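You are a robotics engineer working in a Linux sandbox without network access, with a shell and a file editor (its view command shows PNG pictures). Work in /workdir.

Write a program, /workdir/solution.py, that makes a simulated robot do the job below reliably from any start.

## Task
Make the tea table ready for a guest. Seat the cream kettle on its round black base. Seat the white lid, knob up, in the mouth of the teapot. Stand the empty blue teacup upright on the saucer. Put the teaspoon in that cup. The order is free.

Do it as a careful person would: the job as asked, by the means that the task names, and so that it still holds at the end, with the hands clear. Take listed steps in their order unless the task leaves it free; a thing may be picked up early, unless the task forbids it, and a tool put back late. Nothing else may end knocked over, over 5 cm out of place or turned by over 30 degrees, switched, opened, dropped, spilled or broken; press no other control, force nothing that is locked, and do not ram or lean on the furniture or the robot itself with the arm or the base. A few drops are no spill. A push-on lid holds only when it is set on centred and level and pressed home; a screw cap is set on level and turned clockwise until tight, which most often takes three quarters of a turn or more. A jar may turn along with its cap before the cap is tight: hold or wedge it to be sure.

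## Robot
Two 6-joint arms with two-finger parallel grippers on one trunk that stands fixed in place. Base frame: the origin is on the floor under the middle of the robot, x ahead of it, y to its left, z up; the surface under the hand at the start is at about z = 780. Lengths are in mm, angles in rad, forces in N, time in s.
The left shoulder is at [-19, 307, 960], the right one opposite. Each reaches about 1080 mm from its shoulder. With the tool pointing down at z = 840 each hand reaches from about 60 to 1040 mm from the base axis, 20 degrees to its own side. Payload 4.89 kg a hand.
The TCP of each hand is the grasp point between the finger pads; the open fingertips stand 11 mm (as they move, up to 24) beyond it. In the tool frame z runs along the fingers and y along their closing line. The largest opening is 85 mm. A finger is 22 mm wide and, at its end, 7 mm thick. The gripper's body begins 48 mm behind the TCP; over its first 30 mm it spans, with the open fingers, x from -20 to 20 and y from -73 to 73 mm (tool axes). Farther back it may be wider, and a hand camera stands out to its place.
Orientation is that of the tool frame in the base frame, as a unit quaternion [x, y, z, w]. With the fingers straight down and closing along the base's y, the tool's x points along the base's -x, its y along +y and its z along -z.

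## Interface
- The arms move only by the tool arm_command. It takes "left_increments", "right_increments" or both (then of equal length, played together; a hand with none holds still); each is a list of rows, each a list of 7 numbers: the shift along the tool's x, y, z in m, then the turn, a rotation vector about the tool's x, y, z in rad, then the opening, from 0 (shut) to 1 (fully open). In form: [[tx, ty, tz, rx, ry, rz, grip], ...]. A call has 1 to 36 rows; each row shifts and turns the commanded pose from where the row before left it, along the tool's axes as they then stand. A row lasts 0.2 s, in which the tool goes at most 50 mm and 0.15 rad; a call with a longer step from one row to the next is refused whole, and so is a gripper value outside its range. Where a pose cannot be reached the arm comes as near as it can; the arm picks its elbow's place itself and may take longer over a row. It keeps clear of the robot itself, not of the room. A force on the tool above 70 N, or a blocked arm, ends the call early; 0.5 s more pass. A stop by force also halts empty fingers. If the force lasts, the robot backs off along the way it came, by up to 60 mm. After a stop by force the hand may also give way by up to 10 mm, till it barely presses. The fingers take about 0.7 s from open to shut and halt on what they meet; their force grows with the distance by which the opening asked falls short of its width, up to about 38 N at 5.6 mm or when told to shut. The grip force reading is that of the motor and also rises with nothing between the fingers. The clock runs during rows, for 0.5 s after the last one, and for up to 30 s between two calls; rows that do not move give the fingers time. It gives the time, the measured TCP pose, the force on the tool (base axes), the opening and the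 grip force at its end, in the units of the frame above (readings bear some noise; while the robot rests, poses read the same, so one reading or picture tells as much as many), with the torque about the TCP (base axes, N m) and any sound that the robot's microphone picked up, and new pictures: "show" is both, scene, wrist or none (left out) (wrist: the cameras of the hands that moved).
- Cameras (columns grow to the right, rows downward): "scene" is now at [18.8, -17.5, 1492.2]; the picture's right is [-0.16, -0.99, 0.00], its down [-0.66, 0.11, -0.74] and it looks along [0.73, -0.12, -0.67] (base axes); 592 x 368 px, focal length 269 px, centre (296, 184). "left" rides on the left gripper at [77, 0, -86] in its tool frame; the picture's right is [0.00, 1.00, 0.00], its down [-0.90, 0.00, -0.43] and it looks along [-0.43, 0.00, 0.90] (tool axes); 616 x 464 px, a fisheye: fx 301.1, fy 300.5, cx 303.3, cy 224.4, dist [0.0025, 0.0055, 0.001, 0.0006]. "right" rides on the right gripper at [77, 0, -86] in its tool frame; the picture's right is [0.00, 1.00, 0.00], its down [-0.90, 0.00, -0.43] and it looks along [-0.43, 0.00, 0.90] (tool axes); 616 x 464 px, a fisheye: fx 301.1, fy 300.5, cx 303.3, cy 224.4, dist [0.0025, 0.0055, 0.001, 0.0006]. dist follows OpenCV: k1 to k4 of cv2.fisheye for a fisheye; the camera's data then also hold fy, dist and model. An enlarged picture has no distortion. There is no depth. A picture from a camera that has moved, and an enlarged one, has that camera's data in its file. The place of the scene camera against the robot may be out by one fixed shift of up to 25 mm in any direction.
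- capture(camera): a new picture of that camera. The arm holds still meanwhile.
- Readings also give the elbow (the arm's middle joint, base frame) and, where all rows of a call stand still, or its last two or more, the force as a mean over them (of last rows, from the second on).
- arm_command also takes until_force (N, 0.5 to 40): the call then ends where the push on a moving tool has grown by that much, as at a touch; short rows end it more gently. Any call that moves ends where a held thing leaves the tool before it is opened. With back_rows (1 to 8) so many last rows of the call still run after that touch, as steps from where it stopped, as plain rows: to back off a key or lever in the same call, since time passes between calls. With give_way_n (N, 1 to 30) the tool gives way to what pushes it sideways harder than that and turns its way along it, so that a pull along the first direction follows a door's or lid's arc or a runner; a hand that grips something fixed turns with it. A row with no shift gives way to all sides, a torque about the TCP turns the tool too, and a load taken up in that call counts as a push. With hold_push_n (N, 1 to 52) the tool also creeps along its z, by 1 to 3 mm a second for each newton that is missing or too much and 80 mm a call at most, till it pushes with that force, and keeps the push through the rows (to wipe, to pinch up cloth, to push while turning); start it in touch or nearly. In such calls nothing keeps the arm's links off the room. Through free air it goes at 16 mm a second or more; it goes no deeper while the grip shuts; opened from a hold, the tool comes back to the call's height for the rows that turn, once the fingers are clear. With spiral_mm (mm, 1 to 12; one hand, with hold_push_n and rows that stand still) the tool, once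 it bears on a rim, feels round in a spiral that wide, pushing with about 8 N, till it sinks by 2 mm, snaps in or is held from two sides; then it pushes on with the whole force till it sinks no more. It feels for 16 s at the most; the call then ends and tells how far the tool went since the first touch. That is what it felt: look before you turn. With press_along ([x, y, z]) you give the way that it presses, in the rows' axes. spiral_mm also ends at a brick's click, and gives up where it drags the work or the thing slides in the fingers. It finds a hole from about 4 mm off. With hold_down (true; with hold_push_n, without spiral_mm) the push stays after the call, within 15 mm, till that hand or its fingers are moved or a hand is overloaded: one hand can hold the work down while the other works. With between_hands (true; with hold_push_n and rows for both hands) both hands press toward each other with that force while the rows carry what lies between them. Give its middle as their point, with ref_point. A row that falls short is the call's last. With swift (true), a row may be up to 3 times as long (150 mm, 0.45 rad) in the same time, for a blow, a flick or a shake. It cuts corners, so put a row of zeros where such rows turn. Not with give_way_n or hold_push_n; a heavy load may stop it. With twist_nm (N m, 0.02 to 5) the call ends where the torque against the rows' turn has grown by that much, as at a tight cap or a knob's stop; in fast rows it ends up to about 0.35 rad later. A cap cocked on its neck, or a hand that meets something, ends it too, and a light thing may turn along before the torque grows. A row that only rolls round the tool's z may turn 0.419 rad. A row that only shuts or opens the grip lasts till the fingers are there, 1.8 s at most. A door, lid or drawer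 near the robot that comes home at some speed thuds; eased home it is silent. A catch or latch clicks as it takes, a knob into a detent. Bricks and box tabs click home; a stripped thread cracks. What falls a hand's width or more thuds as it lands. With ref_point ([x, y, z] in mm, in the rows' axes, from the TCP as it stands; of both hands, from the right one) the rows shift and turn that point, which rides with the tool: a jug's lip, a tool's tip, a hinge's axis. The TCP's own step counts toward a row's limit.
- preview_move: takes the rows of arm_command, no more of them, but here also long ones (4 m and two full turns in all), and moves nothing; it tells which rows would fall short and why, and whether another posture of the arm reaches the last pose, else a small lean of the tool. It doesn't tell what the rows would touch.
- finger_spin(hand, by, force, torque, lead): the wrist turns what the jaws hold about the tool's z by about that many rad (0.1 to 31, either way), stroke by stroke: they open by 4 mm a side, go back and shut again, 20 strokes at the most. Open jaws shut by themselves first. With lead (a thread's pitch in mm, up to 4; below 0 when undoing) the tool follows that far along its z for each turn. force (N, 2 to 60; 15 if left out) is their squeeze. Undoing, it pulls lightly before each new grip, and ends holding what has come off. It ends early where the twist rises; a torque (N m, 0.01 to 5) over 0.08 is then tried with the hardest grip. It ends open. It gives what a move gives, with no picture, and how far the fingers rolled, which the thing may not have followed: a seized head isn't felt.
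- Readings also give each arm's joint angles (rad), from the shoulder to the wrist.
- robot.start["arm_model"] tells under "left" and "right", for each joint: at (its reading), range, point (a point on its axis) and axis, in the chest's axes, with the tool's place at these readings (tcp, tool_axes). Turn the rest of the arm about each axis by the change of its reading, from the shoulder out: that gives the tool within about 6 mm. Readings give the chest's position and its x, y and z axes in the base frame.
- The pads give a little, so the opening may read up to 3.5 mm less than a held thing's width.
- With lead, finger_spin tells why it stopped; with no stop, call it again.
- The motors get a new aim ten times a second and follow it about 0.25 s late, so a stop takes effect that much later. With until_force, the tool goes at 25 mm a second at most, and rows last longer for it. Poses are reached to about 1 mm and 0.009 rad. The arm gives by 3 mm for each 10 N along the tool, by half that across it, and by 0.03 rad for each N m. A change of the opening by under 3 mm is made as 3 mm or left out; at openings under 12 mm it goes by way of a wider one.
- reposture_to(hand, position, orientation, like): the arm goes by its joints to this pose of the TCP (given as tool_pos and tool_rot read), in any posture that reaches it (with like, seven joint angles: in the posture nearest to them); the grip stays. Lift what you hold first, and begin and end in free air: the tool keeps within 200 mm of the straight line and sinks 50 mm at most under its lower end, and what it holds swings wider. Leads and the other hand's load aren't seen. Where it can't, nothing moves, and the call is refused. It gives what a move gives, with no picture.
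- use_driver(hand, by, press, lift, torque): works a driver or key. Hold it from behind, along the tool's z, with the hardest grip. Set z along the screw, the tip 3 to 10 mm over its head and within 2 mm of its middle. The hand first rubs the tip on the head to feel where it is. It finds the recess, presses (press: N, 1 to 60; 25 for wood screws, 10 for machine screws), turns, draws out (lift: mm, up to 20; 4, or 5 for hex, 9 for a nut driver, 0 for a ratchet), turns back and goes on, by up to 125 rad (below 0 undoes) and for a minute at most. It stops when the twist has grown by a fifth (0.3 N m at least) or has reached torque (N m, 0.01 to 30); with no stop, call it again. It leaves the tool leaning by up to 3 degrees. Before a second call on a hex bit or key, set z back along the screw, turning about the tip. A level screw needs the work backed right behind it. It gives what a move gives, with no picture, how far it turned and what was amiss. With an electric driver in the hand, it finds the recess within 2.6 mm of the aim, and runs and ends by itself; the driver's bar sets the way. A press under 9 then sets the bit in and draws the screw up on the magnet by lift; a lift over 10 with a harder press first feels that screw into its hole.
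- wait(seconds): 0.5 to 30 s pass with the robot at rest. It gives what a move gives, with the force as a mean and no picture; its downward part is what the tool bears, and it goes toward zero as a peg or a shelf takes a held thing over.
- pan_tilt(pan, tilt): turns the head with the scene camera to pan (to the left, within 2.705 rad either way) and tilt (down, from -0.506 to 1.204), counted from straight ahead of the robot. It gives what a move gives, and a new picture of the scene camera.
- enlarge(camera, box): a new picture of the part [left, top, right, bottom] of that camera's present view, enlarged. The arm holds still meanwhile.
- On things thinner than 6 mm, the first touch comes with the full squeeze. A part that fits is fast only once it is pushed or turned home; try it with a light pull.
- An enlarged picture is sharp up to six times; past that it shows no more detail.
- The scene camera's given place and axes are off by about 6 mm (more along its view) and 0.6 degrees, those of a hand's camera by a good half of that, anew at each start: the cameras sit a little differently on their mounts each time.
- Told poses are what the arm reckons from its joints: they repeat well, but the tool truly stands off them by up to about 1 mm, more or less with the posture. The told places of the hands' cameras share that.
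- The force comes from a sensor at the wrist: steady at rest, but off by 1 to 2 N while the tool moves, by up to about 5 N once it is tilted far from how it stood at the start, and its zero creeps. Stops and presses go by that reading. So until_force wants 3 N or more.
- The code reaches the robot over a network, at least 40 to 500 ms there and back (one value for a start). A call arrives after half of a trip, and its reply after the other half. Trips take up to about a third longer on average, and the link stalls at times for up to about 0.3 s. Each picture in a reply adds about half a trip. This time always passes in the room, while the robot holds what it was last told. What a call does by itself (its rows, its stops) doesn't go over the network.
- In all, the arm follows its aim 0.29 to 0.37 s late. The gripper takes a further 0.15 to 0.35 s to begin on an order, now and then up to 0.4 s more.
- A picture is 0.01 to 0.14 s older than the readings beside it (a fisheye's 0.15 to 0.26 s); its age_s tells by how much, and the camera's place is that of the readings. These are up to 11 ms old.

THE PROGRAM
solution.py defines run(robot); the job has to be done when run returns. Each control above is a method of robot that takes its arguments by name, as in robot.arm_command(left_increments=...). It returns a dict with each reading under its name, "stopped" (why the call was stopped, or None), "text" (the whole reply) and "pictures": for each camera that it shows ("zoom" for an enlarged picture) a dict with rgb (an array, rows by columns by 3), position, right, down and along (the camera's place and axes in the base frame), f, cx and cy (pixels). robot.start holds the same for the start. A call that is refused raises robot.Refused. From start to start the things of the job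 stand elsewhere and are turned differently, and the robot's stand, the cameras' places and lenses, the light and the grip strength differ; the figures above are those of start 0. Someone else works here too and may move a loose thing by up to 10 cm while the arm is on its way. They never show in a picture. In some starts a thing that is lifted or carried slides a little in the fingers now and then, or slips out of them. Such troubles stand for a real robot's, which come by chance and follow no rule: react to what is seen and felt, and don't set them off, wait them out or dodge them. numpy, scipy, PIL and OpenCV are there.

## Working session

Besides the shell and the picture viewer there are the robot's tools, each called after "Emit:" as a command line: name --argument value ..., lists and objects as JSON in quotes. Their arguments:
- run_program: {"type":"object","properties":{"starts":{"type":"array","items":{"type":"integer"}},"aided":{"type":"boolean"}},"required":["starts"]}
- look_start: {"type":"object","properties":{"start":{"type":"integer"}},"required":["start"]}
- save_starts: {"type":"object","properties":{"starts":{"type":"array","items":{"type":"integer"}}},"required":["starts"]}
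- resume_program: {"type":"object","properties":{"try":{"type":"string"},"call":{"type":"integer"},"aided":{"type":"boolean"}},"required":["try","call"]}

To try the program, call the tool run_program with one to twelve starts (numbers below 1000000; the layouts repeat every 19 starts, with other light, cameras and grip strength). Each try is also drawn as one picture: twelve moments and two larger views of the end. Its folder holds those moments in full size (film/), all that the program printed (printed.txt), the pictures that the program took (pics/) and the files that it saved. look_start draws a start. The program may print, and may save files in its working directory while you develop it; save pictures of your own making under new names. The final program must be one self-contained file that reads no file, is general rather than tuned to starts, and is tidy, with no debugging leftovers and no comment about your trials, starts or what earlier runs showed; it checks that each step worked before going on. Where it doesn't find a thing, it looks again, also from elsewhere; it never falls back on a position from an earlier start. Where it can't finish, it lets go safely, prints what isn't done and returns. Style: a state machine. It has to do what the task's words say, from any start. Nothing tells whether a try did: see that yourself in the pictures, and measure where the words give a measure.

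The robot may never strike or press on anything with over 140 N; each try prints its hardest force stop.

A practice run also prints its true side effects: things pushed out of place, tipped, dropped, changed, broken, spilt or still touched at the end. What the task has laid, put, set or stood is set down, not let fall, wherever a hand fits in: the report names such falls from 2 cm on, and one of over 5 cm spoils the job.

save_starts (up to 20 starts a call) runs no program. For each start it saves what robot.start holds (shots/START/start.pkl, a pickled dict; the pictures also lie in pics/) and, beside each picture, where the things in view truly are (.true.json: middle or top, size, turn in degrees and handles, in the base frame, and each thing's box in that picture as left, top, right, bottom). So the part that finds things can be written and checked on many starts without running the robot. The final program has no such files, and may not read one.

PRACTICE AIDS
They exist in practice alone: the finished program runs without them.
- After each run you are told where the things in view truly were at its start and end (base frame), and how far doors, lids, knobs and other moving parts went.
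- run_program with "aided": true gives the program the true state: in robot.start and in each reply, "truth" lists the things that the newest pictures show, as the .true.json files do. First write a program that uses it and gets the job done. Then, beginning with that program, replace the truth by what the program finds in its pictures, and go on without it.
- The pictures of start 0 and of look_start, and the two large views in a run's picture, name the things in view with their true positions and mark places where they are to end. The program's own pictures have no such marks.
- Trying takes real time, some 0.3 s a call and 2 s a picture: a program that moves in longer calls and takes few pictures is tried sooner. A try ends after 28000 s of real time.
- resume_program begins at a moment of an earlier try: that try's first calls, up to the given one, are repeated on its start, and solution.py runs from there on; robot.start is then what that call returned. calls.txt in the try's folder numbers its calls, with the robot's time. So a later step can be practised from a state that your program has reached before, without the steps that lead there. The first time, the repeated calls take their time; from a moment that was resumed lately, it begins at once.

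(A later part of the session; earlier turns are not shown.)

```bash
cd /workdir && cat parts/45_find.py parts/50_arm.py
```

```text
# ---------------------------------------------------------------- finding things

TRIALS = np.r_[np.zeros((1, 6)), np.random.default_rng(0).uniform(-1, 1, (2500, 6))]


def likeness(patches, places, pictures):
    """From 0 to 1 for each place: do the patches have their colours there?"""
    score = np.ones(len(places))
    for colour, points in patches:
        points = placed(places, points)
        hits, seen = np.moveaxis(sum(p.read(p.layer(colour), p.project(points)).mean(1) for p in pictures), -1, 0)
        score *= np.maximum(hits, 0) / np.maximum(seen, 0.4)
    return score ** (1 / len(patches))


def edge_strength(picture, points, across, offsets):
    """How much of an edge there is, from 0 to 1, at these offsets across each point."""
    pixels = picture.project(points[:, None] + offsets[:, None] * across[:, None])
    step = unit(pixels[:, -1:] - pixels[:, :1])
    change = picture.read(picture.colour, pixels + step) - picture.read(picture.colour, pixels - step)
    change = length(change * [2, 2, 1])
    return change / (change + 0.15)


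def fit_edges(shape, place, pictures, leeway):
    """Move the shape, by about its leeway (3 shifts, 3 turns), till its contour lies on edges.

    Gives the place and the share of the visible contour that then has an edge.
    """
    leeway, moved, grain, share = np.array(leeway, float), np.zeros(6), 0.25, 0.0
    for searching in (True, False, False):
        centre = apply(place, shape.middle * UP)
        reach = leeway[:3].max() + leeway[3:].max() * shape.size + 2 if searching else 4.0
        offsets = np.arange(-reach, reach, grain)
        slopes, strengths, blur = [], [], []
        for picture in pictures:
            points, across = shape.contour(apply(np.linalg.inv(place), picture.position))
            points, across = apply(place, points), across @ place[:3, :3].T
            seen = picture.shows(points)
            if seen.any():
                points, across = points[seen], across[seen]
                slopes.append(np.c_[across, np.cross(points - centre, across)] * leeway)
                strengths.append(edge_strength(picture, points, across, offsets))
                blur.append(0.4 + length(points - picture.position) / picture.data["f"])
        if sum(map(len, slopes)) < 20:
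            return place, 0.0
        slopes, strengths, blur = map(np.concatenate, (slopes, strengths, blur))
        rows, step = np.arange(len(slopes)), np.zeros(6)
        for scale in (1.0, 0.35, 0.12) if searching else ():
            smooth = gaussian_filter1d(strengths, 0.1 * reach * scale / grain, axis=1)
            trials = step + scale * TRIALS
            at = np.clip((trials @ slopes.T + reach) / grain + 0.5, 0, len(offsets) - 1).astype(int)
            step = trials[(smooth[rows, at].mean(1) - 0.005 * dot(trials, trials)).argmax()]
        peaks = strengths * (strengths >= maximum_filter1d(strengths, 5, axis=1)) * (strengths > 0.25)
        for _ in range(4):
            miss = (offsets - (slopes @ step)[:, None]) / blur[:, None]
            support = peaks * np.exp(-miss ** 2 / 2)
            weights = support.max(1) / blur ** 2
            step = np.linalg.solve(slopes.T @ (slopes * weights[:, None]) + 4 * np.eye(6),
                                   slopes.T @ (weights * offsets[support.argmax(1)]) - 4 * moved)
        share = (peaks * (np.abs(miss) < 1)).any(1).mean()
        moved += step
        spin = turn(step[3:] * leeway[3:])
        place = pose(centre + step[:3] * leeway[:3] + spin @ (place[:3, 3] - centre), spin @ place[:3, :3])
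    return place, share


def find(shape, pictures, room, near=None, reach=150.0, height=0.0, beside=()):
    """The most likely place of an upright thing on the table, and how sure it is (0 to 1)."""
    points = room.table.grid(6.0).reshape(-1, 3) + height * UP
    if near is not None:
        points = points[length(points[:, :2] - near[:2, 3]) < reach]
    points = points[room.distance(points + 8 * UP, [shape.name, "clutter", *beside]) > 5]
    places = np.tile(np.eye(4), (len(points), 1, 1))
    places[:, :3, 3] = points
    scores = likeness(shape.patches, places, pictures)
    best = (None, 0.0)
    for _ in range(4):
        if not len(scores) or scores.max() < max(0.25, best[1]):
            break
        place = places[scores.argmax()]
        scores[length(points - place[:3, 3]) < 25] = 0
        if shape.marks:
            turned = np.array([pose(place[:3, 3] + shift, turn(yaw * UP)) for shift in (0, *ring(3.0, 0, 5))
                               for yaw in np.arange(0, 2 * np.pi, 0.05)])
            place = turned[likeness(shape.marks, turned, pictures).argmax()]
        place, share = fit_edges(shape, place, pictures, [10, 10, 0, 0, 0, 0.1 * bool(shape.marks)])
        sure = likeness([*shape.patches, *shape.marks], place[None], pictures)[0] * share
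        best = max(best, (place, sure), key=lambda entry: entry[1])
    return best


def find_clutter(pictures, room):
    """Cylinders around whatever else stands on the table."""
    levels = np.arange(55, 240, 20)
    points = room.table.grid(8.0, -10)[None] + levels[:, None, None, None] * UP
    bare = seen = 0
    for picture in pictures:
        votes = picture.layer("table").copy()
        for x, y, radius, low, high in room.cylinders(["clutter"]):
            corners = picture.project(rings([(radius + 5, low - 5), (radius + 5, high + 5)], 16) + (x, y, 0))
            if np.abs(corners).max() < 3000:
                cv2.fillConvexPoly(votes, cv2.convexHull(corners.astype(np.int32)), (0, 0))
        pixels = picture.project(points)
        table, free = np.moveaxis(picture.read(votes, pixels), -1, 0)
        before_table = room.table.inset(picture.on_level(pixels, TABLE_Z)) > 0
        bare, seen = bare + table * before_table, seen + free * before_table
    filled = (seen > 1.5) & (bare < 0.2 * seen)
    count, labels = cv2.connectedComponents(
        cv2.morphologyEx(filled[0].astype(np.uint8), cv2.MORPH_OPEN, np.ones((4, 4))))
    found = []
    for label in range(1, count):
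        blob = labels == label
        (x, y), radius = cv2.minEnclosingCircle(points[0, blob, :2].astype(np.float32))
        solid = np.cumprod(filled[:, blob].mean(1) > 0.3).sum()
        found.append((x, y, max(radius + 12, 50), TABLE_Z, TABLE_Z + max(levels[solid - 1] + 10, 75)))
    return found


# ---------------------------------------------------------------- the arm and the room

JOINTS = [0, 1, 3, 4, 5, 6]
VIEW_CHANGES = sorted(
    (lean + 0.4 * abs(swing) + farther / 500 + 0.15 * abs(spin), lean, swing, farther, spin)
    for lean, swing, farther, spin in product(
        np.arange(0, 1.1, 0.1), (0, -0.3, 0.3, -0.6, 0.6), (0, 60, 130), (0, -1.4, 1.4)))


class Kinematics:
    """A six-joint arm with three parallel joints. Works on whole arrays of poses or postures."""

    def __init__(self, start, side):
        model = start["arm_model"][side]
        points, axes = np.array(model["point"])[JOINTS], np.array(model["axis"])[JOINTS]
        self.sign = 1.0 if side == "right" else -1.0
        self.shoulder = points[0] + start["chest position"]
        self.upper, self.fore = length(np.cross(points[2:4] - points[1:3], axes[1]))
        self.offset = abs((points[4] - points[0]) @ axes[1])
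        self.wrist = abs((points[5] - points[4]) @ axes[4])
        self.hand = abs((model["tcp"] - points[4]) @ axes[5])
        self.low, self.high = np.array(model["range"])[JOINTS].T + [[0.08], [-0.08]]

    def outward(self, point):
        return bearing(point - self.shoulder)

    def forward(self, q):
        """The tool's poses, and spheres that enclose the links."""
        azimuth = self.sign * q[:, 0]
        out, inward = heading(azimuth), self.sign * heading(azimuth + np.pi / 2)

        def pitched(angle):
            return out * np.sin(angle)[:, None] + UP * np.cos(angle)[:, None]

        elbow = self.shoulder + self.upper * pitched(q[:, 1])
        bend = elbow + self.fore * pitched(q[:, 1] + q[:, 2])
        pitch = q[:, 1] + q[:, 2] - q[:, 3]
        link = pitched(pitch + np.pi / 2)
        first = bend + self.offset * inward
        second = first + self.wrist * link
        z = inward * np.cos(q[:, 4:5]) - pitched(pitch) * np.sin(q[:, 4:5])
        x = -link * np.cos(q[:, 5:]) - self.sign * np.cross(z, link) * np.sin(q[:, 5:])
        tools = np.tile(np.eye(4), (len(q), 1, 1))
        tools[:, :3] = np.stack([x, np.cross(z, x), z, second + self.hand * z], -1)
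        balls = [(elbow, 70), (elbow + self.offset * inward, 75), (bend - 10 * inward, 55),
                 ((bend + first) / 2, 50), (first - 15 * link, 55), ((first + second) / 2, 50),
                 (second - 15 * z, 55)]
        balls += [(elbow + share * (bend - elbow), 55) for share in (0.2, 0.4, 0.6, 0.8)]
        return tools, np.stack([np.c_[centre, np.full(len(q), radius)] for centre, radius in balls], 1)

    def inverse(self, tools, flipped):
        """The joint angles for these poses, and whether each is within easy reach."""
        x, z = tools[:, :3, 0], tools[:, :3, 2]
        second = tools[:, :3, 3] - self.hand * z - self.shoulder
        radius = np.maximum(length(second[:, :2]), self.offset)
        azimuth = bearing(second) - self.sign * np.arcsin(self.offset / radius)
        out, inward = heading(azimuth), self.sign * heading(azimuth + np.pi / 2)
        way = -1.0 if flipped else 1.0
        q5 = way * np.arccos(np.clip(dot(z, inward), -1, 1))
        pitch = np.arctan2(-way * dot(z, out), -way * z[:, 2])
        link = out * np.cos(pitch)[:, None] - UP * np.sin(pitch)[:, None]
        first = second - self.wrist * link
        ahead, above = dot(first, out), first[:, 2]
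        cosine = (ahead ** 2 + above ** 2 - self.upper ** 2 - self.fore ** 2) / (2 * self.upper * self.fore)
        q3 = np.arccos(np.clip(cosine, -1, 1))
        q2 = np.arctan2(ahead, above) - np.arctan2(self.fore * np.sin(q3), self.upper + self.fore * np.cos(q3))
        middle = (self.low[3] + self.high[3]) / 2
        q4 = middle + wrap(q2 + q3 - pitch - middle)
        q6 = self.sign * np.arctan2(-dot(x, np.cross(z, link)), -dot(x, link))
        q = np.stack([self.sign * azimuth, q2, q3, q4, q5, q6], -1)
        easy = (q3 > 0.22) & (np.abs(np.sin(q5)) > 0.3) & (radius > 300)
        return q, easy & (q > self.low).all(-1) & (q < self.high).all(-1)


def gripper_balls(opening):
    """Spheres (x, y, z, radius) in the tool frame that enclose the hand and its camera."""
    tip, half = fingertip(opening), opening / 2
    finger = np.array([(6, half + 3.5, tip - 5, 5), (-6, half + 3.5, tip - 5, 5),
                       (5, half + 5, tip - 18, 7), (-5, half + 5, tip - 18, 7),
                       (0, half + 15, tip - 40, 16), (0, half / 2 + 34, -45, 18), (0, 42 + opening / 10, -68, 22)])
    body = [(0, 0, -70, 26), (0, 0, -100, 42), (0, 0, -145, 44), (0, 0, -195, 48),
            (-42, 0, -85, 22), (55, 0, -100, 14), (81, 0, -95, 22)]
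    return np.vstack([finger, finger * [1, -1, 1, 1], body])


class Room:
    """What is in the way: the table, walls behind its far edges, and upright cylinders on it."""

    def __init__(self, table):
        self.table = table
        self.things = {}
        self.walls = []
        for axis, way in product((0, 1), (-1, 1)):
            normal = way * table.pose[:3, axis]
            distance = normal @ table.pose[:3, 3] + TABLE_SIZE[axis] / 2
            if distance > 0:
                self.walls.append((normal, distance + 25, axis == 0))

    def clearance(self, balls, without=(), floor=True):
        """The least distance of the spheres (last but one axis) from the room."""
        centres, z = balls[..., :3], balls[..., 2]
        over_table = self.table.inset(centres) > -100
        free = z - np.where(over_table, TABLE_Z if floor else -np.inf, TABLE_Z + 90)
        for normal, distance, has_shelf in self.walls:
            ahead = distance - centres @ normal
            depth, under = (170, 1360) if has_shelf else (50, 1300)
            free = np.minimum(free, np.minimum(ahead, np.maximum(ahead - depth, under - z)))
        return (np.minimum(free, self.distance(centres, without)) - balls[..., 3]).min(-1)

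    def cylinders(self, without):
        return np.reshape([row for name, rows in self.things.items() if name not in without for row in rows], (-1, 5))

    def distance(self, points, without=()):
        """How far each point is from the things on the table."""
        x, y, radius, low, high = self.cylinders(without).T
        aside = np.hypot(points[..., 0:1] - x, points[..., 1:2] - y) - radius
        over = np.maximum(low - points[..., 2:], points[..., 2:] - high)
        outside = np.hypot(np.maximum(aside, 0), np.maximum(over, 0))
        return (outside + np.minimum(np.maximum(aside, over), 0)).min(-1, initial=np.inf)


class Arm:
    """One arm with its hand and camera: plans its ways through the room and follows them."""

    def __init__(self, robot, side, room):
        self.robot, self.side, self.room = robot, side, room
        self.kinematics = Kinematics(robot.start, side)
        self.state = robot.start
        self.opening = min(self.width, FULL_OPENING)
        self.camera_error = np.zeros(6)
        self.load = np.zeros((0, 4))

    def reading(self, name):
        return np.array(self.state[f"{self.side}_{name}"], float)

    @property
    def tool(self):
        return pose(self.reading("tool_pos"), Rotation.from_quat(self.reading("tool_rot")).as_matrix())

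    @property
    def posture(self):
        return self.reading("joint angles")[JOINTS]

    @property
    def flipped(self):
        return self.posture[4] < 0

    @property
    def width(self):
        return float(self.reading("width"))

    def clearance(self, postures, opening, load=None, **options):
        tools, links = self.kinematics.forward(postures)
        hand = placed(tools, np.vstack([gripper_balls(opening), self.load if load is None else load]))
        return np.minimum(self.room.clearance(links), self.room.clearance(hand, **options))

    def leeway(self, tools, opening, flipped=False, load=None, **options):
        """The least clearance on the way through these poses; far below zero if out of reach."""
        postures, easy = self.kinematics.inverse(tools, flipped)
        if not easy.all() or (np.abs(np.diff(postures, axis=0)) > 1).any():
            return -1000.0
        return self.clearance(postures, opening, load, **options).min()

    def command(self, rows, **options):
        self.state = self.robot.arm_command(**{f"{self.side}_increments": rows}, **options)
        return self.state["stopped"]

    def follow(self, tools, step=45.0, **options):
        """Move from where the tool is through the poses, easing in and out. Tells why it stopped."""
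        tools = np.concatenate([self.tool[None], tools])
        spins = Rotation.from_matrix(tools[:, :3, :3])
        legs = np.maximum(length(np.diff(tools[:, :3, 3], axis=0)) / step,
                          (spins[:-1].inv() * spins[1:]).magnitude() / min(0.135, step / 150))
        way = np.r_[0, np.cumsum(legs + 1e-9)]
        count = int(way[-1]) + (3 if step > 5 and way[-1] > 1 else 1)
        pace = np.minimum(1, (np.minimum(np.arange(count), np.arange(count)[::-1]) + 1) / 3 + (step <= 5))
        at = np.minimum(np.r_[0, np.cumsum(pace)] / pace.sum() * way[-1], way[-1])
        spins = Slerp(way, spins)(at)
        places = np.stack([np.interp(at, way, tools[:, i, 3]) for i in range(3)], -1)
        rows = np.c_[spins[:-1].inv().apply(np.diff(places, axis=0)) / 1000,
                     (spins[:-1].inv() * spins[1:]).as_rotvec(),
                     np.full(count, self.opening / FULL_OPENING)].tolist()
        for first in range(0, count, 36):
            stopped = self.command(rows[first:first + 36], **options)
            if stopped:
                return stopped
        return None

    def move(self, tools, step=45.0, **options):
        """Follow the poses to their end, or raise."""
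        tools = tools.reshape(-1, 4, 4)
        stopped = self.follow(tools, step, **options)
        if stopped:
            raise Trouble(f"a move was cut short ({stopped})")
        if length(self.tool[:3, 3] - tools[-1, :3, 3]) > 12:
            raise Trouble("a move fell short of its goal")

    def settle(self, goal):
        """Take out what the last move left over."""
        for _ in range(2):
            rest = np.linalg.inv(self.tool) @ goal
            if length(rest[:3, 3]) > 0.7 or length(turn_vector(rest[:3, :3])) > 0.005:
                self.move(goal, 10)

    def set_opening(self, opening):
        self.opening = opening
        self.command([[0, 0, 0, 0, 0, 0, opening / FULL_OPENING]] * 2)

    def rest(self, seconds=0.5):
        self.state = self.robot.wait(seconds=seconds)

    def route(self, goal):
        """Postures from here to the goal's posture that keep clear of the room, or None."""
        here = self.posture
        opening = max(self.opening, min(self.width, FULL_OPENING))
        need = min(20.0, self.clearance(np.stack([here, goal]), opening).min() - 1)

        def retreats(posture):
            tool = self.kinematics.forward(posture[None])[0][0]
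            home = -heading(self.kinematics.outward(tool[:3, 3]))
            found = [posture]
            for up, back in ((70, 0), (60, 80), (150, 60), (150, 200), (260, 150), (260, 300)):
                raised = shifted(tool, up * UP + back * home)
                postures, easy = self.kinematics.inverse(raised[None], posture[4] < 0)
                if easy[0] and abs(postures[0, 5] - posture[5]) < 1.5:
                    found.append(postures[0])
            return found

        ways = [[here, a, b, goal] for a, b in product(retreats(here), retreats(goal))]
        for way in sorted(ways, key=lambda way: length(np.diff(way, axis=0)[:, :4]).sum()):
            postures = trace(way, 0.04)
            if self.clearance(postures, opening).min() >= need:
                return postures
        return None

    def go(self, tool, flipped=False):
        """Bring the tool to a pose in free air."""
        if flipped != self.flipped:
            self.flip_wrist()
        postures, easy = self.kinematics.inverse(tool[None], flipped)
        way = self.route(postures[0]) if easy[0] else None
        if way is None:
            raise Trouble("no clear way for the arm")
        self.move(np.concatenate([self.kinematics.forward(way)[0], tool[None]]))

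    def flip_wrist(self):
        """Change to the wrist's other posture, high up and close to the robot."""
        flipped = self.flipped
        azimuth = self.kinematics.outward(self.room.table.pose[:3, 3]) - self.kinematics.sign * 0.2
        place = self.kinematics.shoulder + 600 * heading(azimuth) + 330 * UP
        before, after = (pose(place, tool_axes(azimuth, 1.2, np.pi * way)) for way in (flipped, not flipped))
        self.go(before, flipped)
        like = np.insert(self.kinematics.inverse(after[None], not flipped)[0][0], 2, 0.0)
        self.state = self.robot.reposture_to(
            hand=self.side, position=place.tolist(), like=like.tolist(),
            orientation=Rotation.from_matrix(after[:3, :3]).as_quat().tolist())
        if self.flipped == flipped:
            raise Trouble("the wrist did not change its posture")

    def snap(self, centre=None, radius=None):
        """An undistorted picture of the ball around the centre, or of all ahead of the fingers."""
        lens, tool = self.robot.start["pictures"][self.side], self.tool
        height, width = lens["rgb"].shape[:2]
        box = np.array([0.16 * width, 0, 0.84 * width, 0.66 * height])
        if centre is not None:
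            ray = apply(np.linalg.inv(tool), centre) - CAMERA_AT
            side = np.array([ray[1], ray @ np.cross(CAMERA_ALONG, [0, 1, 0])])
            middle = (lens["cx"], lens["cy"]) + lens["f"] * unit(side) * np.arctan2(length(side), ray @ CAMERA_ALONG)
            half = lens["f"] * np.clip(radius / length(ray), 0.15, 0.7)
            middle = np.clip(middle, 30, (width - 30, height - 30))
            box = np.clip(np.r_[middle - half, middle + half], 0, (width, height, width, height))
        reply = self.robot.enlarge(camera=self.side, box=[int(edge) for edge in box])
        picture = Picture(reply["pictures"]["zoom"], tool, min(self.width, FULL_OPENING))
        picture.correct(self.camera_error)
        picture.screens = placed(tool[None], self.load)[0]
        picture.balance(self.room.table)
        return picture

    def view_pose(self, centre, azimuth, lean, distance, roll=0.0):
        """The pose from which the camera sees the centre clear of the fingers, leaning by that much."""
        aim = turn([0, -0.2, 0]) @ UP
        axes = tool_axes(azimuth, lean, roll) @ turn([0, 0.2, 0])
        return pose(centre - axes @ (CAMERA_AT + distance * aim), axes)

    def look_at(self, centre, radius, distance, lean=0.0, aside=0.0, roll=0.0, without=()):
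        """Take a picture from the free viewpoint that comes nearest to the one asked for."""
        azimuth = self.kinematics.outward(centre) + aside
        targets = centre + ring(radius / 2, 0.0, 8)
        best = (np.inf, None)
        for cost, more, swing, farther, spin in VIEW_CHANGES:
            if cost >= best[0]:
                break
            tool = self.view_pose(centre, azimuth + swing, lean + more, distance + farther, roll + spin)
            if self.leeway(tool[None], FULL_OPENING) > 25:
                sight = np.linspace(apply(tool, CAMERA_AT), targets, 25)[:-2]
                hidden = (self.room.distance(sight, without) < 0).any(0).mean()
                best = min(best, (cost + 1.5 * hidden, tool), key=lambda entry: entry[0])
        if best[1] is None:
            raise Trouble("no free viewpoint")
        self.go(best[1])
        self.rest()
        return self.snap(centre, radius)
```

```bash
cd /workdir && cat parts/60_jobs.py parts/70_machine.py
```

```text
# ---------------------------------------------------------------- the jobs

def aimed(tips, axes, opening):
    """The tool's pose that brings the middle between its fingertips to a point."""
    return pose(tips - fingertip(opening) * axes[:, 2], axes)


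def spun(yaw):
    return pose(np.zeros(3), turn(yaw * UP))


ROUND = np.arange(0, 2 * np.pi, np.pi / 12)
TRAIL = 40.0
BAR_OPENING = 48.0


@dataclass
class Grip:
    """A way to hold a thing: the tool's pose in the thing's frame as it comes, and once it is shut."""
    cost: float
    coming: np.ndarray
    shut: np.ndarray


class Job:
    """Put a thing on or in its target. Sizes below are the usual ones."""
    thing = target = None
    flipped = False      # the wrist's posture
    opening = 30.0       # of the fingers as they come and leave
    widths = (0.0, 0.0)  # what the opening may read with the thing in the fingers
    approach = 60.0      # from how far back the fingers come
    lift = 25.0          # how high it is lifted off
    rise = 30.0          # from how high it is lowered
    depth = 0.0          # how high its foot then lies over the target's
    pace = 30.0          # mm a row while it is carried
    touch = 3.5          # N that tell that it stands
    play = (8.0, 4.0, 0.08)  # how far off centre, too high and tilted it may end

    def __init__(self):
        self.tries = 0
        self.touching = [self.thing.name, self.target.name] + [SAUCER.name] * (self.target is CUP)

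    def grips(self):
        raise NotImplementedError

    def seats(self):
        """The poses in which the thing may end, in the target's frame."""
        return [pose(self.depth * UP, turn(yaw * UP)) for yaw in ROUND]

    def misfit(self, place, target):
        """How far the thing is from being seated; up to 1 is good."""
        errors = gap(place, target), abs(place[2, 3] - target[2, 3] - self.depth), tilt_of(place)
        return (np.array(errors) / self.play).max()


class CupJob(Job):
    """The cup is pinched by its wall, away from the handle."""
    thing, target = CUP, SAUCER
    opening, widths, depth = 26.0, (0.0, 9.0), 5.0

    def grips(self):
        for side, way, lean in product(ROUND[4:-3], (1, -1), (0, 0.3)):
            wall = aimed(np.array([38.0, 0, 38]), turn([0, 0.15, 0]) @ tool_axes(way * np.pi / 2, lean), 3)
            yield Grip(2 * lean, spun(side) @ wall, spun(side) @ wall)


class LidJob(Job):
    """The lid is pinched by its knob."""
    thing, target = LID, TEAPOT
    opening, widths, depth, rise, play = 44.0, (12.0, 23.0), 109.5, 24.0, (4.5, 3.0, 0.06)

    def grips(self):
        for azimuth, lean in product(ROUND, (0, 0.2, 0.35, 0.5, 0.65)):
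            axes = tool_axes(azimuth, lean)
            tool = aimed(35 * UP + (9 - 5 * lean) * axes[:, 2], axes, 19)
            yield Grip(lean, tool, tool)


class SpoonJob(Job):
    """The spoon is pinched by the sides of its handle, and leaned on the cup's rim, bowl down."""
    thing, target = SPOON, CUP
    widths, rise = (2.0, 11.0), 65.0

    def grips(self):
        for along, lean, skew in product((78, 92), (0, 0.2, -0.2, 0.4), (0, 0.1, -0.1, 0.2, -0.2)):
            tips = np.array([along, 0, 1.5 + 11 * abs(np.sin(lean))])
            coming, shut = (aimed(tips, tool_axes(yaw, lean), 7) for yaw in (skew, 0.0))
            yield Grip(4 * abs(skew) + 3 * abs(lean) + (along - 78) / 14, coming, shut)

    def seats(self):
        return [spun(yaw) @ pose([7.0, 0, 17], turn([0, -0.68, 0])) for yaw in ROUND[3:-2]]

    def misfit(self, place, target):
        bowl = apply(np.linalg.inv(target) @ place, [0, 0, 5])
        return max(length(bowl[:2]) / 28, abs(bowl[2] - 20) / 18)


class KettleJob(Job):
    """The kettle is too heavy for a pinch: the fingers wrap its handle from the side, under the top bar."""
    thing, target = KETTLE, BASE
    flipped, opening, widths, approach, lift, pace = True, 51.0, (14.0, 32.0), 105.0, 35.0, 18.0
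    depth, rise, touch, play = 19.0, 22.0, 7.0, (4.0, 2.5, 0.025)

    def grips(self):
        tool = pose([90.5, 0, 155], tool_axes(np.pi, np.radians(85), np.pi))
        return [Grip(0, tool, tool)]


@dataclass
class Plan:
    grip: Grip
    seat: np.ndarray


class Planner:
    """Chooses grips, seats and ways that the arm can reach and that keep clear of the room."""

    def __init__(self, arm):
        self.arm = arm

    def unease(self, tools, job):
        """A cost for each pose of the open hand: infinite out of reach or in touch with something."""
        postures, easy = self.arm.kinematics.inverse(tools, job.flipped)
        free = self.arm.clearance(postures, job.opening, without=[job.thing.name], floor=False)
        cost = 0.1 * np.abs(postures[:, 5]) + 2 * ramp(free, 35, 0) + 0.5 * ramp(postures[:, 2], 0.6, 0.2)
        return np.where(easy & (free > 4), cost, np.inf)

    def stroke_unease(self, tools, job, height):
        """The cost of coming to these poses and of leaving them, along the fingers and upward."""
        back, up = tools.copy(), tools.copy()
        back[:, :3, 3] -= job.approach * tools[:, :3, 2]
        up[:, 2, 3] += height
        return np.max([self.unease(poses, job) for poses in (tools, (tools + back) / 2, back, up)], 0)

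    def carry(self, job, start, end, held):
        """Corners of a way between two poses that keeps the load clear and, while it can, low."""
        load = placed(held[None], job.thing.balls)[0]
        for extra, low_share in product((0, 40, 90), (0.7, 0.4, 0)):
            across, top = (end - start)[:3, 3] * [1, 1, 0], max(start[2, 3], end[2, 3]) + extra
            corner = shifted(start, low_share * across)
            way = [start, corner, shifted(corner, (top - start[2, 3]) * UP), shifted(end, (top - end[2, 3]) * UP), end]
            if self.arm.leeway(line(*way, spacing=20), 25.0, job.flipped, load, without=[job.thing.name]) > 6:
                return np.array(way)
        return None

    def plan(self, job, place, target):
        """The easiest way to do the job from where things are, or None."""
        grips, seats = list(job.grips()), job.seats()
        costs = self.stroke_unease(place @ np.array([grip.coming for grip in grips]), job, job.lift)
        costs += [grip.cost for grip in grips]
        ends = target @ np.array(seats)
        seat_costs = self.arm.room.clearance(placed(ends, job.thing.balls), job.touching, floor=False)
        seat_costs = np.where(seat_costs > 4, 2 * ramp(seat_costs, 35, 0), np.inf)
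        seat_costs += 0.15 * np.abs(wrap(bearing(ends[:, :3, 0]) - yaw_of(place)))
        choices = []
        for index in np.argsort(costs)[:40]:
            if np.isfinite(costs[index]):
                totals = costs[index] + seat_costs + self.stroke_unease(ends @ grips[index].shut, job, job.rise)
                choices += [(total, index, seat) for seat, total in enumerate(totals) if np.isfinite(total)]
        for _, index, seat in sorted(choices)[:25]:
            grip = grips[index]
            start, end = shifted(place @ grip.coming, job.lift * UP), shifted(ends[seat] @ grip.shut, job.rise * UP)
            if self.carry(job, start, end, np.linalg.inv(grip.shut)) is not None:
                return Plan(grip, seats[seat])
        return None

    def plan_turn(self, place):
        """The tool's poses that draw the kettle over the table till its handle faces the arm, or None.

        Led by the top bar of its handle, the kettle follows like a trailer whose axle lies behind its middle.
        """
        arm, room = self.arm, self.arm.room
        wanted = wrap(arm.kinematics.outward(place[:3, 3]) + np.pi - 0.15 * arm.kinematics.sign - yaw_of(place))
        axle = pose([-TRAIL, 0, 0])
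        grips = []
        for lean, azimuth, way in product((0, 0.2, 0.35, 0.5, 0.65), ROUND[::2], (1, -1)):
            z = tool_axes(azimuth, lean)[:, 2]
            y = way * unit(np.cross([1, 0, 0], z))
            grip = aimed([94, 0, 180] + 12 * z, np.column_stack([np.cross(y, z), y, z]), 22)
            if (lean or not azimuth) and arm.leeway(line(drawn_back(place @ grip, 60), place @ grip), BAR_OPENING) > 1:
                grips.append(grip)
        for share, pull in product((1, 0.7, 0.4, 0), (0, 40, 80, 120, 160, -40)):
            moves = [pose([x, 0, 0]) for x in np.linspace(0, pull, 5)]
            moves += [moves[-1] @ axle @ spun(yaw) @ np.linalg.inv(axle) for yaw in np.linspace(0, share * wanted, 16)]
            way = place @ np.array(moves)
            inset = room.table.inset(way[:, :3, 3])
            free = room.clearance(placed(way, KETTLE.balls), [KETTLE.name], floor=False)
            safe = inset.min() > min(inset[0] - 3, 85) and inset[-1] > 90 and free.min() > min(free[0] - 3, 20)
            for grip in grips if safe and (share or pull) else ():
                tools = np.concatenate([way @ grip, drawn_back(way[-1] @ grip, 60)[None]])
                if arm.leeway(tools, BAR_OPENING, without=[KETTLE.name]) > 12:
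                    return tools[:-1]
        return None


# ---------------------------------------------------------------- the state machine

State = Enum("State", "PREPARE SURVEY CHOOSE LOOK TURN APPROACH GRASP CARRY ALIGN SET_DOWN RELEASE CHECK "
                      "RECOVER INSPECT FINISH DONE")

# Views of the table: x and y of the point looked at (table frame), distance, lean, roll.
SURVEY_VIEWS = [(-260, 0, 460, 0, 0), (-100, 0, 370, 0, 1.5), (-60, 0, 400, 0, -1.5), (-60, 0, 440, 0.7, 0),
                (40, 120, 480, 0, 0), (260, 130, 480, 0, 0), (260, -120, 480, 0, 0)]
SURE = 0.4


class TeaTable:
    def __init__(self, robot):
        self.robot = robot
        self.jobs = [CupJob(), LidJob(), KettleJob(), SpoonJob()]
        self.done = set()
        self.places = {}
        self.room = self.arm = self.planner = None
        self.job = self.plan = None
        self.held = None  # the pose of the held thing in the tool's frame

    def run(self):
        state = State.PREPARE
        while state is not State.DONE:
            state = getattr(self, state.name.lower())()

    # ------------------------------------------------------------ knowing where things are

    def note(self, shape, place):
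        self.places[shape] = place
        self.room.things[shape.name] = shape.cylinders(place)

    def hold(self, held):
        self.held = held
        self.arm.load = np.zeros((0, 4)) if held is None else placed(held[None], self.job.thing.balls)[0]

    def view(self, shape, aside=0.0, lean=0.0):
        centre = apply(self.places[shape], shape.middle)
        return self.arm.look_at(centre, shape.size + 100, 220 + 1.5 * shape.size, lean + 0.002 * shape.size, aside,
                                without=[shape.name])

    def spot(self, shape, picture):
        """Find the thing near its last place; tell how far it has moved, or None if it isn't seen."""
        last = self.places[shape]
        place, sure = find(shape, [picture], self.room, last, height=last[2, 3] - TABLE_Z, beside=self.job.touching)
        if sure < SURE:
            return None
        self.note(shape, place)
        return gap(place, last) + shape.size * abs(wrap(yaw_of(place) - yaw_of(last))) * bool(shape.marks)

    def confirm(self, shape, picture):
        """Is the thing still where it was last seen? If so its place is refined."""
        last = self.places[shape]
        place, share = fit_edges(shape, last, [picture], [6, 6, 0, 0, 0, 0.04 * bool(shape.marks)])
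        if share < 0.5 or gap(place, last) > 7:
            return False
        self.note(shape, place)
        return True

    def locate(self, shape):
        for aside, lean in ((0, 0), (0.5, 0.35), (-0.5, 0.35)):
            if self.spot(shape, self.view(shape, aside, lean)) is not None:
                return
        raise Trouble(f"the {shape.name} is not where it was")

    def see_held(self, picture):
        """Measure how the thing lies in the fingers."""
        screens, picture.screens = picture.screens, np.zeros((0, 4))
        place, share = fit_edges(self.job.thing, picture.tool @ self.held, [picture], [6, 6, 6, 0.1, 0.1, 0.05])
        picture.screens = screens
        if share < 0.4:
            raise Trouble(f"the {self.job.thing.name} is not seen in the fingers")
        self.hold(np.linalg.inv(picture.tool) @ place)

    # ------------------------------------------------------------ states

    def prepare(self):
        start = self.robot.start
        pictures = [Picture(start["pictures"]["scene"])] + [
            Picture(start["pictures"][side], Arm(self.robot, side, None).tool) for side in ("left", "right")]
        table = find_table(pictures)
        self.room = Room(table)
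        self.room.things["unseen"] = [(*table.pose[:2, 3], 540, TABLE_Z, TABLE_Z + 235)]
        sides = ("left", "right") if table.pose[1, 3] > 0 else ("right", "left")
        self.arm, idle = (Arm(self.robot, side, self.room) for side in sides)
        self.planner = Planner(self.arm)
        idle.go(pose(idle.kinematics.shoulder + [340, 170 * idle.kinematics.sign, 240], tool_axes(0.0)))
        return State.SURVEY

    def survey(self):
        table = self.room.table
        pictures = [self.arm.look_at(apply(table.pose, [x, y, 0]), 300, distance, lean, roll=roll, without=["unseen"])
                    for x, y, distance, lean, roll in SURVEY_VIEWS]
        self.arm.camera_error = calibrate(pictures, table)
        for picture in pictures:
            picture.correct(self.arm.camera_error)
        self.room = self.arm.room = Room(find_table(pictures))
        for shape in SHAPES:
            place, sure = find(shape, pictures, self.room)
            if sure > SURE:
                self.note(shape, place)
        self.room.things["clutter"] = find_clutter(pictures, self.room)
        return State.CHOOSE

    def choose(self):
        left = [job for job in self.jobs if job not in self.done and job.tries < 3]
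        if not left:
            return State.FINISH
        self.job = left[0]
        return State.LOOK

    def look(self):
        job = self.job
        if job.tries >= 3:
            return State.CHOOSE
        job.tries += 1
        self.locate(job.target)
        self.locate(job.thing)
        self.plan = self.planner.plan(job, self.places[job.thing], self.places[job.target])
        if self.plan is None and job.thing is KETTLE:
            return State.TURN
        if self.plan is None:
            raise Trouble("no grip is within reach")
        return State.APPROACH

    def turn(self):
        arm = self.arm
        tools = self.planner.plan_turn(self.places[KETTLE])
        if tools is None:
            raise Trouble("the kettle can't be turned")
        arm.set_opening(BAR_OPENING)
        arm.go(drawn_back(tools[0], 60))
        arm.move(tools[0], 12)
        arm.set_opening(0.0)
        arm.move(tools, 8)
        self.note(KETTLE, arm.tool @ np.linalg.inv(tools[0]) @ self.places[KETTLE])
        arm.set_opening(BAR_OPENING)
        arm.move(drawn_back(arm.tool, 60), 15)
        self.note(KETTLE, standing(*self.places[KETTLE][:2, 3], yaw=yaw_of(self.places[KETTLE])))
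        return State.LOOK

    def approach(self):
        arm, job = self.arm, self.job
        arm.set_opening(job.opening)
        arm.go(drawn_back(self.places[job.thing] @ self.plan.grip.coming, job.approach), job.flipped)
        arm.rest()
        return State.GRASP if self.confirm(job.thing, arm.snap()) else State.LOOK

    def grasp(self):
        arm, job, grip = self.arm, self.job, self.plan.grip
        tool = self.places[job.thing] @ grip.coming
        arm.move(drawn_back(tool, 30), 15)
        arm.follow(tool[None], 4, until_force=6)
        arm.settle(tool)
        arm.set_opening(0.0)
        del self.room.things[job.thing.name]
        self.hold(np.linalg.inv(grip.shut))
        arm.move(shifted(arm.tool, job.lift * UP), 6)
        arm.rest()
        self.see_held(arm.snap())
        return State.CARRY

    def seated_tool(self):
        return self.places[self.job.target] @ self.plan.seat @ np.linalg.inv(self.held)

    def carry(self):
        way = self.planner.carry(self.job, self.arm.tool, shifted(self.seated_tool(), self.job.rise * UP), self.held)
        if way is None:
            raise Trouble("no clear way to the target")
        self.arm.move(way[1:], self.job.pace)
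        return State.ALIGN

    def align(self):
        self.arm.rest()
        picture = self.arm.snap()
        self.see_held(picture)
        self.confirm(self.job.target, picture)
        return State.SET_DOWN

    def set_down(self):
        arm, job = self.arm, self.job
        tool = self.seated_tool()
        arm.move(np.array([shifted(tool, job.rise * UP), shifted(tool, 10 * UP)]), 8)
        arm.settle(shifted(tool, 10 * UP))
        arm.follow(shifted(tool, -6 * UP)[None], 1.2, until_force=job.touch)
        return State.RELEASE

    def release(self):
        arm, job = self.arm, self.job
        arm.set_opening(job.opening)
        self.note(job.thing, arm.tool @ self.held)
        self.hold(None)
        arm.move(drawn_back(arm.tool, job.approach), 12)
        return State.CHECK

    def check(self):
        job = self.job
        picture = self.view(job.thing)
        place, share = fit_edges(job.thing, self.places[job.thing], [picture], [8, 8, 6, 0.1, 0.1, 0.1])
        self.note(job.thing, place)
        print(job.thing.name, share, job.misfit(place, self.places[job.target]))
        self.done.add(job)
        return State.CHOOSE

    def finish(self):
        return State.DONE


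def run(robot):
    TeaTable(robot).run()
```

```bash
cd /workdir && cat dev/spy.py dev/layouts.py /tmp/k3.py solution.py; cat runs/013_start3/log.txt | head -150
```

```text
"""dev instrumentation: logs states, fits and truth"""
import sys,pickle,time; sys.path.insert(0,'/workdir/dev')
import core
from core import *
from ds import OFF,SH
np.set_printoptions(precision=1,suppress=True,linewidth=170)
TRUTH={};PICS=[];STEPS=[]
def tp(t):
    y=np.radians(t['yaw']);c=np.array(t['centre'],float)-OFF[t['name']]*heading(y)
    return f"TRUE {c[:2]} z{t['foot_top_z'][0]-840:.0f} yaw{(t['yaw']+180*(t['name']=='teaspoon')+180)%360-180:.0f} tilt{t.get('tilt')}"
def ps(p): return 'None' if p is None else f"{p[:2,3]} z{p[2,3]-840:.1f} yaw{np.degrees(yaw_of(p)):.0f} tilt{np.degrees(tilt_of(p)):.1f}"
class Spy:
    def __init__(s,robot): s.r=robot;s.start=robot.start;s.Refused=robot.Refused;s.n=0;s.t=0;s.t0=time.time()
    def __getattr__(s,name):
        f=getattr(s.r,name)
        def call(**k):
            if s.n>700 or time.time()-s.t0>1500: raise RuntimeError('dev cap reached')
            r=f(**k);s.n+=1;s.t=r.get('time_s',s.t)
            for t in r.get('truth') or []:
                if t['name']=='floral teacup' and (abs(t['yaw']-45)<.5 and t['centre'][1]>-30 or t['centre'][0]<350 or t['centre'][2]>1200): continue
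                if t['name'] in SH: TRUTH[SH[t['name']]]=(s.n,t)
            if r.get('stopped'): print(f'     #{s.n} stopped: {r["stopped"][:90]}')
            return r
        return call
def truth(shape,spy):
    return tp(TRUTH[shape][1])+('' if TRUTH[shape][0]==spy.n else f' (old #{TRUTH[shape][0]})') if shape in TRUTH else ''
def instrument(robot):
    spy=Spy(robot);depth=[0]
    f0,e0,s0,o0=core.find,core.fit_edges,Arm.snap,Arm.set_opening
    def find(shape,pics,*a,**k):
        depth[0]+=1;p,s=f0(shape,pics,*a,**k);depth[0]-=1
        print(f'     find {shape.name} {s:.2f} {ps(p)}  {truth(shape,spy)}');return p,s
    def fit(shape,place,pics,lee,*a,**k):
        p,s=e0(shape,place,pics,lee,*a,**k)
        if not depth[0]:
            print(f'     fit {shape.name} {s:.2f} {ps(p)} d{(p-place)[:3,3]}  {truth(shape,spy)}');FITS.append((spy.n,shape.name,place,p))
        return p,s
    FITS=[]
    def snap(self,*a,**k):
        p=s0(self,*a,**k);PICS.append(dict(n=spy.n,data=p.data,tool=p.tool,opening=p.opening,screens=p.screens,truth={s.name:t for s,(n,t) in TRUTH.items() if n==spy.n}));return p
    def so(self,o):
        f=self.reading('contact_force');o0(self,o)
        print(f'     #{spy.n} opening {o:.0f}: w {self.width:.1f} ff {self.reading("finger_force"):.0f} F {f}->{self.reading("contact_force")} tool {self.tool[:3,3]}')
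    core.find,core.fit_edges,Arm.snap,Arm.set_opening=find,fit,snap,so
    for st in State:
        name=st.name.lower()
        if hasattr(TeaTable,name):
            def mk(g,name):
                def h(self,*a,**k):
                    STEPS.append(1);assert len(STEPS)<250,'dev step cap';print(f'{name.upper()} {self.job.thing.name if self.job else ""} #{spy.n} t={spy.t:.0f}');return g(self,*a,**k)
                return h
            setattr(TeaTable,name,mk(getattr(TeaTable,name),name))
    def save(m):
        pickle.dump(dict(pics=PICS,fits=FITS,err=m.arm.camera_error,table=m.room.table.pose),open('log.pkl','wb'))
    return spy,save
def run_logged(robot,setup=None):
    out=sys.stdout;sys.stdout=open('log.txt','w',buffering=1)
    spy,save=instrument(robot);m=TeaTable(spy)
    if setup: setup(m)
    try: m.run()
    except Exception:
        import traceback;traceback.print_exc(file=sys.stdout);out.write(traceback.format_exc()[-300:])
    finally: save(m);sys.stdout.close();sys.stdout=out
from ds import *
import json,glob,types
def layout(i):
    """robot stub, room, places from the saved truth"""
    start=pickle.load(open(f'/workdir/shots/{i}/start.pkl','rb'))
    T=[]
    for k in (i,i+19):
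        for f in glob.glob(f'/workdir/shots/{k}/pics/*.true.json'):
            j=json.load(open(f)); T+= j if isinstance(j,list) else j.get('things',j.get('truth',[]))
    D={};other=[]
    for t in T:
        if 'size' not in t or t['centre'][2]>1000: continue
        if t['name']=='milk jug' or t['name']=='floral teacup' and (abs(t['yaw']-45)<.5 and t['centre'][1]>-100 or t['centre'][0]<350): other.append((*t['centre'][:2],55,840,965 if t['name']=='milk jug' else 897))
        else: D[t['name']]=t
    table=Table(718,457,0) if i==7 else Table(798,-220,-np.pi/4)
    room=Room(table);P={SH[n]:true_pose(t) for n,t in D.items() if n in SH}
    room.things={sh.name:sh.cylinders(p) for sh,p in P.items()};room.things['clutter']=list(set(other))
    arm=Arm(types.SimpleNamespace(start=start),'left' if i==7 else 'right',room)
    return arm,room,P
if __name__=='__main__':
    import time
    for i in range(19):
        arm,room,P=layout(i);pl=Planner(arm);o=f'{i:2d}'
        for job in (CupJob(),LidJob(),KettleJob(),SpoonJob()):
            if job.thing not in P or job.target not in P: o+=f' | {job.thing.name} n/a';continue
            t0=time.time();plan=pl.plan(job,P[job.thing],P[job.target])
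            o+=f' | {job.thing.name} '+('NONE' if plan is None else f'{plan.grip.cost:.2f}')+f' {time.time()-t0:.1f}s'
            if job.thing is KETTLE: o+=f' rel {np.degrees(wrap(yaw_of(P[KETTLE])-arm.kinematics.outward(P[KETTLE][:3,3])+np.pi)):.0f}'
            end=P[job.target]@(plan.seat if plan else job.seats()[12]);P[job.thing]=end;room.things[job.thing.name]=job.thing.cylinders(end)
        print(o)
import sys; sys.path.insert(0,'/workdir/dev')
from layouts import *
import time
for i in range(19):
    arm,room,P=layout(i);pl=Planner(arm);o=f'{i:2d}'
    for job in (CupJob(),LidJob(),KettleJob(),SpoonJob()):
        for k in range(4):
            plan=pl.plan(job,P[job.thing],P[job.target])
            if plan or job.thing is not KETTLE: break
            t0=time.time();tools=pl.plan_turn(P[KETTLE])
            if tools is None: o+=' NOTURN';break
            new=tools[-1]@np.linalg.inv(tools[0])@P[KETTLE]
            o+=f' [turn {np.degrees(wrap(yaw_of(new)-yaw_of(P[KETTLE]))):.0f} pull {length(tools[4,:3,3]-tools[0,:3,3]):.0f} lean {np.arccos(-tools[0,2,2]):.2f} {time.time()-t0:.1f}s]'
            P[KETTLE]=new;room.things['kettle']=KETTLE.cylinders(new)
        o+=f' {job.thing.name} '+('NONE' if plan is None else f'{plan.grip.cost:.2f}')+' |'
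        end=P[job.target]@(plan.seat if plan else job.seats()[12]);P[job.thing]=end;room.things[job.thing.name]=job.thing.cylinders(end)
    print(o)
import sys; sys.path.insert(0,'/workdir/dev')
from spy import *
def run(robot): run_logged(robot)
PREPARE  #0 t=0
SURVEY  #1 t=3
     find kettle 0.68 [ 918.5 -503.9] z0.0 yaw-156 tilt0.0  TRUE [ 917.8 -503.2] z0 yaw-156 tilt0
     find base 0.83 [1138. -368.] z0.0 yaw0 tilt0.0  TRUE [1137. -368.] z0 yaw53 tilt0
     find teapot 0.69 [ 953. -155.] z0.0 yaw154 tilt0.0  TRUE [ 953.3 -154.7] z0 yaw154 tilt0
     find cup 0.92 [ 663.9 -351.4] z0.0 yaw25 tilt0.0  TRUE [ 663.9 -351.4] z0 yaw26 tilt0
     find full cup 0.66 [573.8  50.3] z0.0 yaw0 tilt0.0  
     find lid 0.97 [ 809.1 -267.3] z0.0 yaw0 tilt0.0  TRUE [ 809. -267.] z0 yaw-120 tilt0
     find saucer 0.75 [ 530.7 -233.1] z0.0 yaw0 tilt0.0  TRUE [ 530. -233.] z0 yaw78 tilt0
     find spoon 0.96 [ 746.2 -112.2] z0.0 yaw147 tilt0.0  TRUE [ 746.3 -112.1] z0 yaw147 tilt0
CHOOSE  #22 t=33
LOOK cup #22 t=33
     find saucer 0.73 [ 530.7 -233.8] z0.0 yaw0 tilt0.0  TRUE [ 530. -233.] z0 yaw78 tilt0
     find cup 0.96 [ 663.6 -351.6] z0.0 yaw25 tilt0.0  TRUE [ 663.9 -351.4] z0 yaw26 tilt0
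APPROACH cup #28 t=45
     #29 opening 26: w 26.3 ff 0 F [-0.4 -0.1 -0.5]->[-0.4 -0.3 -0.6] tool [ 708.3 -341.8 1087.6]
     fit cup 0.96 [ 663.6 -351.9] z0.0 yaw25 tilt0.0 d[ 0.  -0.3  0. ]  TRUE [ 663.9 -351.4] z0 yaw26 tilt0
GRASP cup #32 t=50
     #37 opening 0: w 6.3 ff 32 F [ 0.4 -1.  -0.1]->[ 0.7 -1.5  1.6] tool [ 656.4 -310.9  901.6]
     fit cup 0.95 [ 663.7 -351. ] z21.3 yaw25 tilt0.6 d[ 0.9  0.4 -2.1]  TRUE [ 661.7 -349. ] z22 yaw24 tilt1
CARRY cup #40 t=61
ALIGN cup #41 t=63
     fit cup 0.96 [ 529.9 -231.4] z36.3 yaw30 tilt1.2 d[-1.9  2.5  1.4]  TRUE [ 530.2 -232. ] z36 yaw29 tilt1
     fit saucer 0.93 [ 530.3 -233.7] z0.0 yaw0 tilt0.0 d[-0.3  0.   0. ]  TRUE [ 530. -233.] z0 yaw78 tilt0
SET_DOWN cup #43 t=64
     #47 stopped: stopped in row 12 (right hand): the force on the tool changed by as much as was asked; the
RELEASE cup #47 t=71
     #48 opening 26: w 25.9 ff 0 F [-0.7 -0.1  0.6]->[-0.5 -0.3  0.1] tool [ 521.6 -195.1  905.8]
CHECK cup #49 t=75
     fit cup 0.97 [ 530.8 -234.5] z5.4 yaw28 tilt0.6 d[-0.3 -0.5  0.8]  TRUE [ 530.1 -233.8] z5 yaw28 tilt0
cup 0.9731543624161074 0.13949653565679632
CHOOSE cup #52 t=78
LOOK lid #52 t=78
     find teapot 0.70 [ 953.1 -154.8] z0.0 yaw154 tilt0.0  TRUE [ 953.3 -154.7] z0 yaw154 tilt0
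     find lid 0.96 [ 809.1 -267.7] z0.0 yaw0 tilt0.0  TRUE [ 809. -267.] z0 yaw-120 tilt0
APPROACH lid #58 t=85
     #59 opening 44: w 44.0 ff 0 F [ 0.2 -0.3 -0.3]->[ 0.2 -0.4 -0.5] tool [ 850.7 -258.7 1053.2]
     fit lid 0.97 [ 809.1 -267.7] z0.0 yaw0 tilt0.0 d[0. 0. 0.]  TRUE [ 809. -267.] z0 yaw-120 tilt0
GRASP lid #62 t=90
     #66 opening 0: w 20.0 ff 33 F [ 0.7 -1.   1.8]->[ 1.5 -0.9  4.2] tool [ 803.5 -267.4  891.3]
     fit lid 0.99 [ 807.8 -267.8] z24.5 yaw-0 tilt0.7 d[-0.9 -0.4 -0.8]  TRUE [ 808. -267.] z24 yaw-120 tilt0
CARRY lid #69 t=100
ALIGN lid #70 t=103
     fit lid 0.94 [ 953.5 -155.4] z133.0 yaw4 tilt0.5 d[-0.3 -0.1 -0.3]  TRUE [ 954. -155.] z133 yaw-116 tilt0
     fit teapot 0.70 [ 952.3 -155.1] z0.0 yaw154 tilt0.0 d[-0.8 -0.3  0. ]  TRUE [ 953.3 -154.7] z0 yaw154 tilt0
SET_DOWN lid #72 t=104
     #74 stopped: stopped in row 13 (right hand): the force on the tool changed by as much as was asked; the
RELEASE lid #74 t=109
     #75 opening 44: w 44.4 ff 0 F [ 0.7 -1.3  3.2]->[ 0.7 -1.2  2.5] tool [ 947.7 -155.1 1000.6]
CHECK lid #76 t=113
     fit lid 0.91 [ 955.2 -154.5] z109.0 yaw4 tilt1.4 d[1.9 0.3 0. ]  TRUE [ 954. -154.] z109 yaw-116 tilt0
lid 0.9072164948453608 0.6426172014150708
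CHOOSE lid #79 t=115
LOOK kettle #79 t=115
     find base 0.87 [1137.1 -368.2] z0.0 yaw0 tilt0.0  TRUE [1137. -368.] z0 yaw53 tilt0
     find kettle 0.64 [ 919.5 -503.9] z0.0 yaw-157 tilt0.0  TRUE [ 917.8 -503.2] z0 yaw-156 tilt0
APPROACH kettle #85 t=123
     #86 opening 51: w 51.4 ff 0 F [ 0.1 -0.9  0.8]->[ 0.2 -1.   0.8] tool [ 808.2 -495.9 1293.3]
     fit kettle 0.86 [ 920.  -502.5] z0.0 yaw-156 tilt0.0 d[0.5 1.4 0. ]  TRUE [ 917.8 -503.2] z0 yaw-156 tilt0
GRASP kettle #91 t=136
     #94 opening 0: w 22.9 ff 23 F [ 2.1 -3.9  4.9]->[ 1.7 -4.9  5.3] tool [ 836.4 -539.   995.2]
     fit kettle 0.79 [ 925.9 -500.5] z35.5 yaw-157 tilt1.7 d[ 4.7  2.1 -0.7]  TRUE [ 916.8 -503.2] z30 yaw-156 tilt1
CARRY kettle #97 t=146
ALIGN kettle #98 t=151
     fit kettle 0.82 [1135.2 -365.9] z39.4 yaw-180 tilt0.3 d[ 0.9  0.1 -0.1]  TRUE [1128.5 -366.5] z31 yaw-179 tilt3
     fit base 0.00 [1137.1 -368.2] z0.0 yaw0 tilt0.0 d[0. 0. 0.]  TRUE [1137. -368.] z0 yaw53 tilt0
SET_DOWN kettle #100 t=152
     #104 stopped: stopped in row 11 (right hand): the force on the tool changed by as much as was asked; the
RELEASE kettle #104 t=158
     #105 opening 51: w 51.4 ff 0 F [ 1.5 -4.2 -6.2]->[ 1.2 -4.7  4.6] tool [1044.9 -369.4 1016.6]
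CHECK kettle #106 t=164
     fit kettle 0.89 [1131.8 -369.7] z17.1 yaw-176 tilt0.3 d[-6.5 -2.3 -1.6]  TRUE [1132.4 -369.8] z16 yaw-176 tilt0
kettle 0.8941798941798942 1.3773117497274532
CHOOSE kettle #111 t=175
LOOK spoon #111 t=175
     find cup 0.97 [ 530.6 -234. ] z5.4 yaw28 tilt0.0  TRUE [ 530.1 -233.8] z5 yaw28 tilt0
     find spoon 0.95 [ 746.4 -112.9] z0.0 yaw147 tilt0.0  TRUE [ 746.3 -112.1] z0 yaw147 tilt0
APPROACH spoon #117 t=182
     #118 opening 30: w 30.3 ff 0 F [ 0.1 -0.5 -0.1]->[ 0.3 -0.6 -0.1] tool [ 726.9  -73.4 1083.9]
     fit spoon 0.95 [ 747.7 -112.7] z0.0 yaw147 tilt0.0 d[1.3 0.3 0. ]  TRUE [ 746.3 -112.1] z0 yaw147 tilt0
GRASP spoon #121 t=190
     #126 opening 0: w 8.5 ff 32 F [ 0.2 -0.2  0.4]->[ 0.  -0.3  0.1] tool [682.5 -71.  866.1]
     fit spoon 0.83 [ 746.  -111.5] z23.6 yaw147 tilt0.4 d[-1.8  1.7 -1.1]  TRUE [ 746.3 -112.1] z24 yaw147 tilt0
CARRY spoon #129 t=200
ALIGN spoon #130 t=204
     fit spoon 0.81 [ 527.2 -232.5] z90.1 yaw147 tilt38.3 d[ 2.2 -1.7  2.1]  TRUE [ 538.8 -240.8] z74 yaw146 tilt39
     fit cup 0.85 [ 531.4 -233.3] z5.4 yaw28 tilt0.0 d[0.8 0.7 0. ]  TRUE [ 530.1 -233.8] z5 yaw28 tilt0
SET_DOWN spoon #132 t=205
     #134 stopped: stopped in row 14 (right hand): the force on the tool changed by as much as was asked; the
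RELEASE spoon #134 t=211
     #135 opening 30: w 30.0 ff 0 F [ 1.7  0.2 -1.8]->[ 1.8  0.2 -2.3] tool [ 488.2 -206.3  925.7]
CHECK spoon #136 t=215
     fit spoon 0.91 [ 527.8 -230.4] z20.6 yaw147 tilt40.1 d[ 2.1 -1.7  1.9]  TRUE [ 543.7 -239.4] z3 yaw148 tilt43
spoon 0.9102564102564102 0.05579474791173292
CHOOSE spoon #139 t=220
FINISH spoon #139 t=220
```

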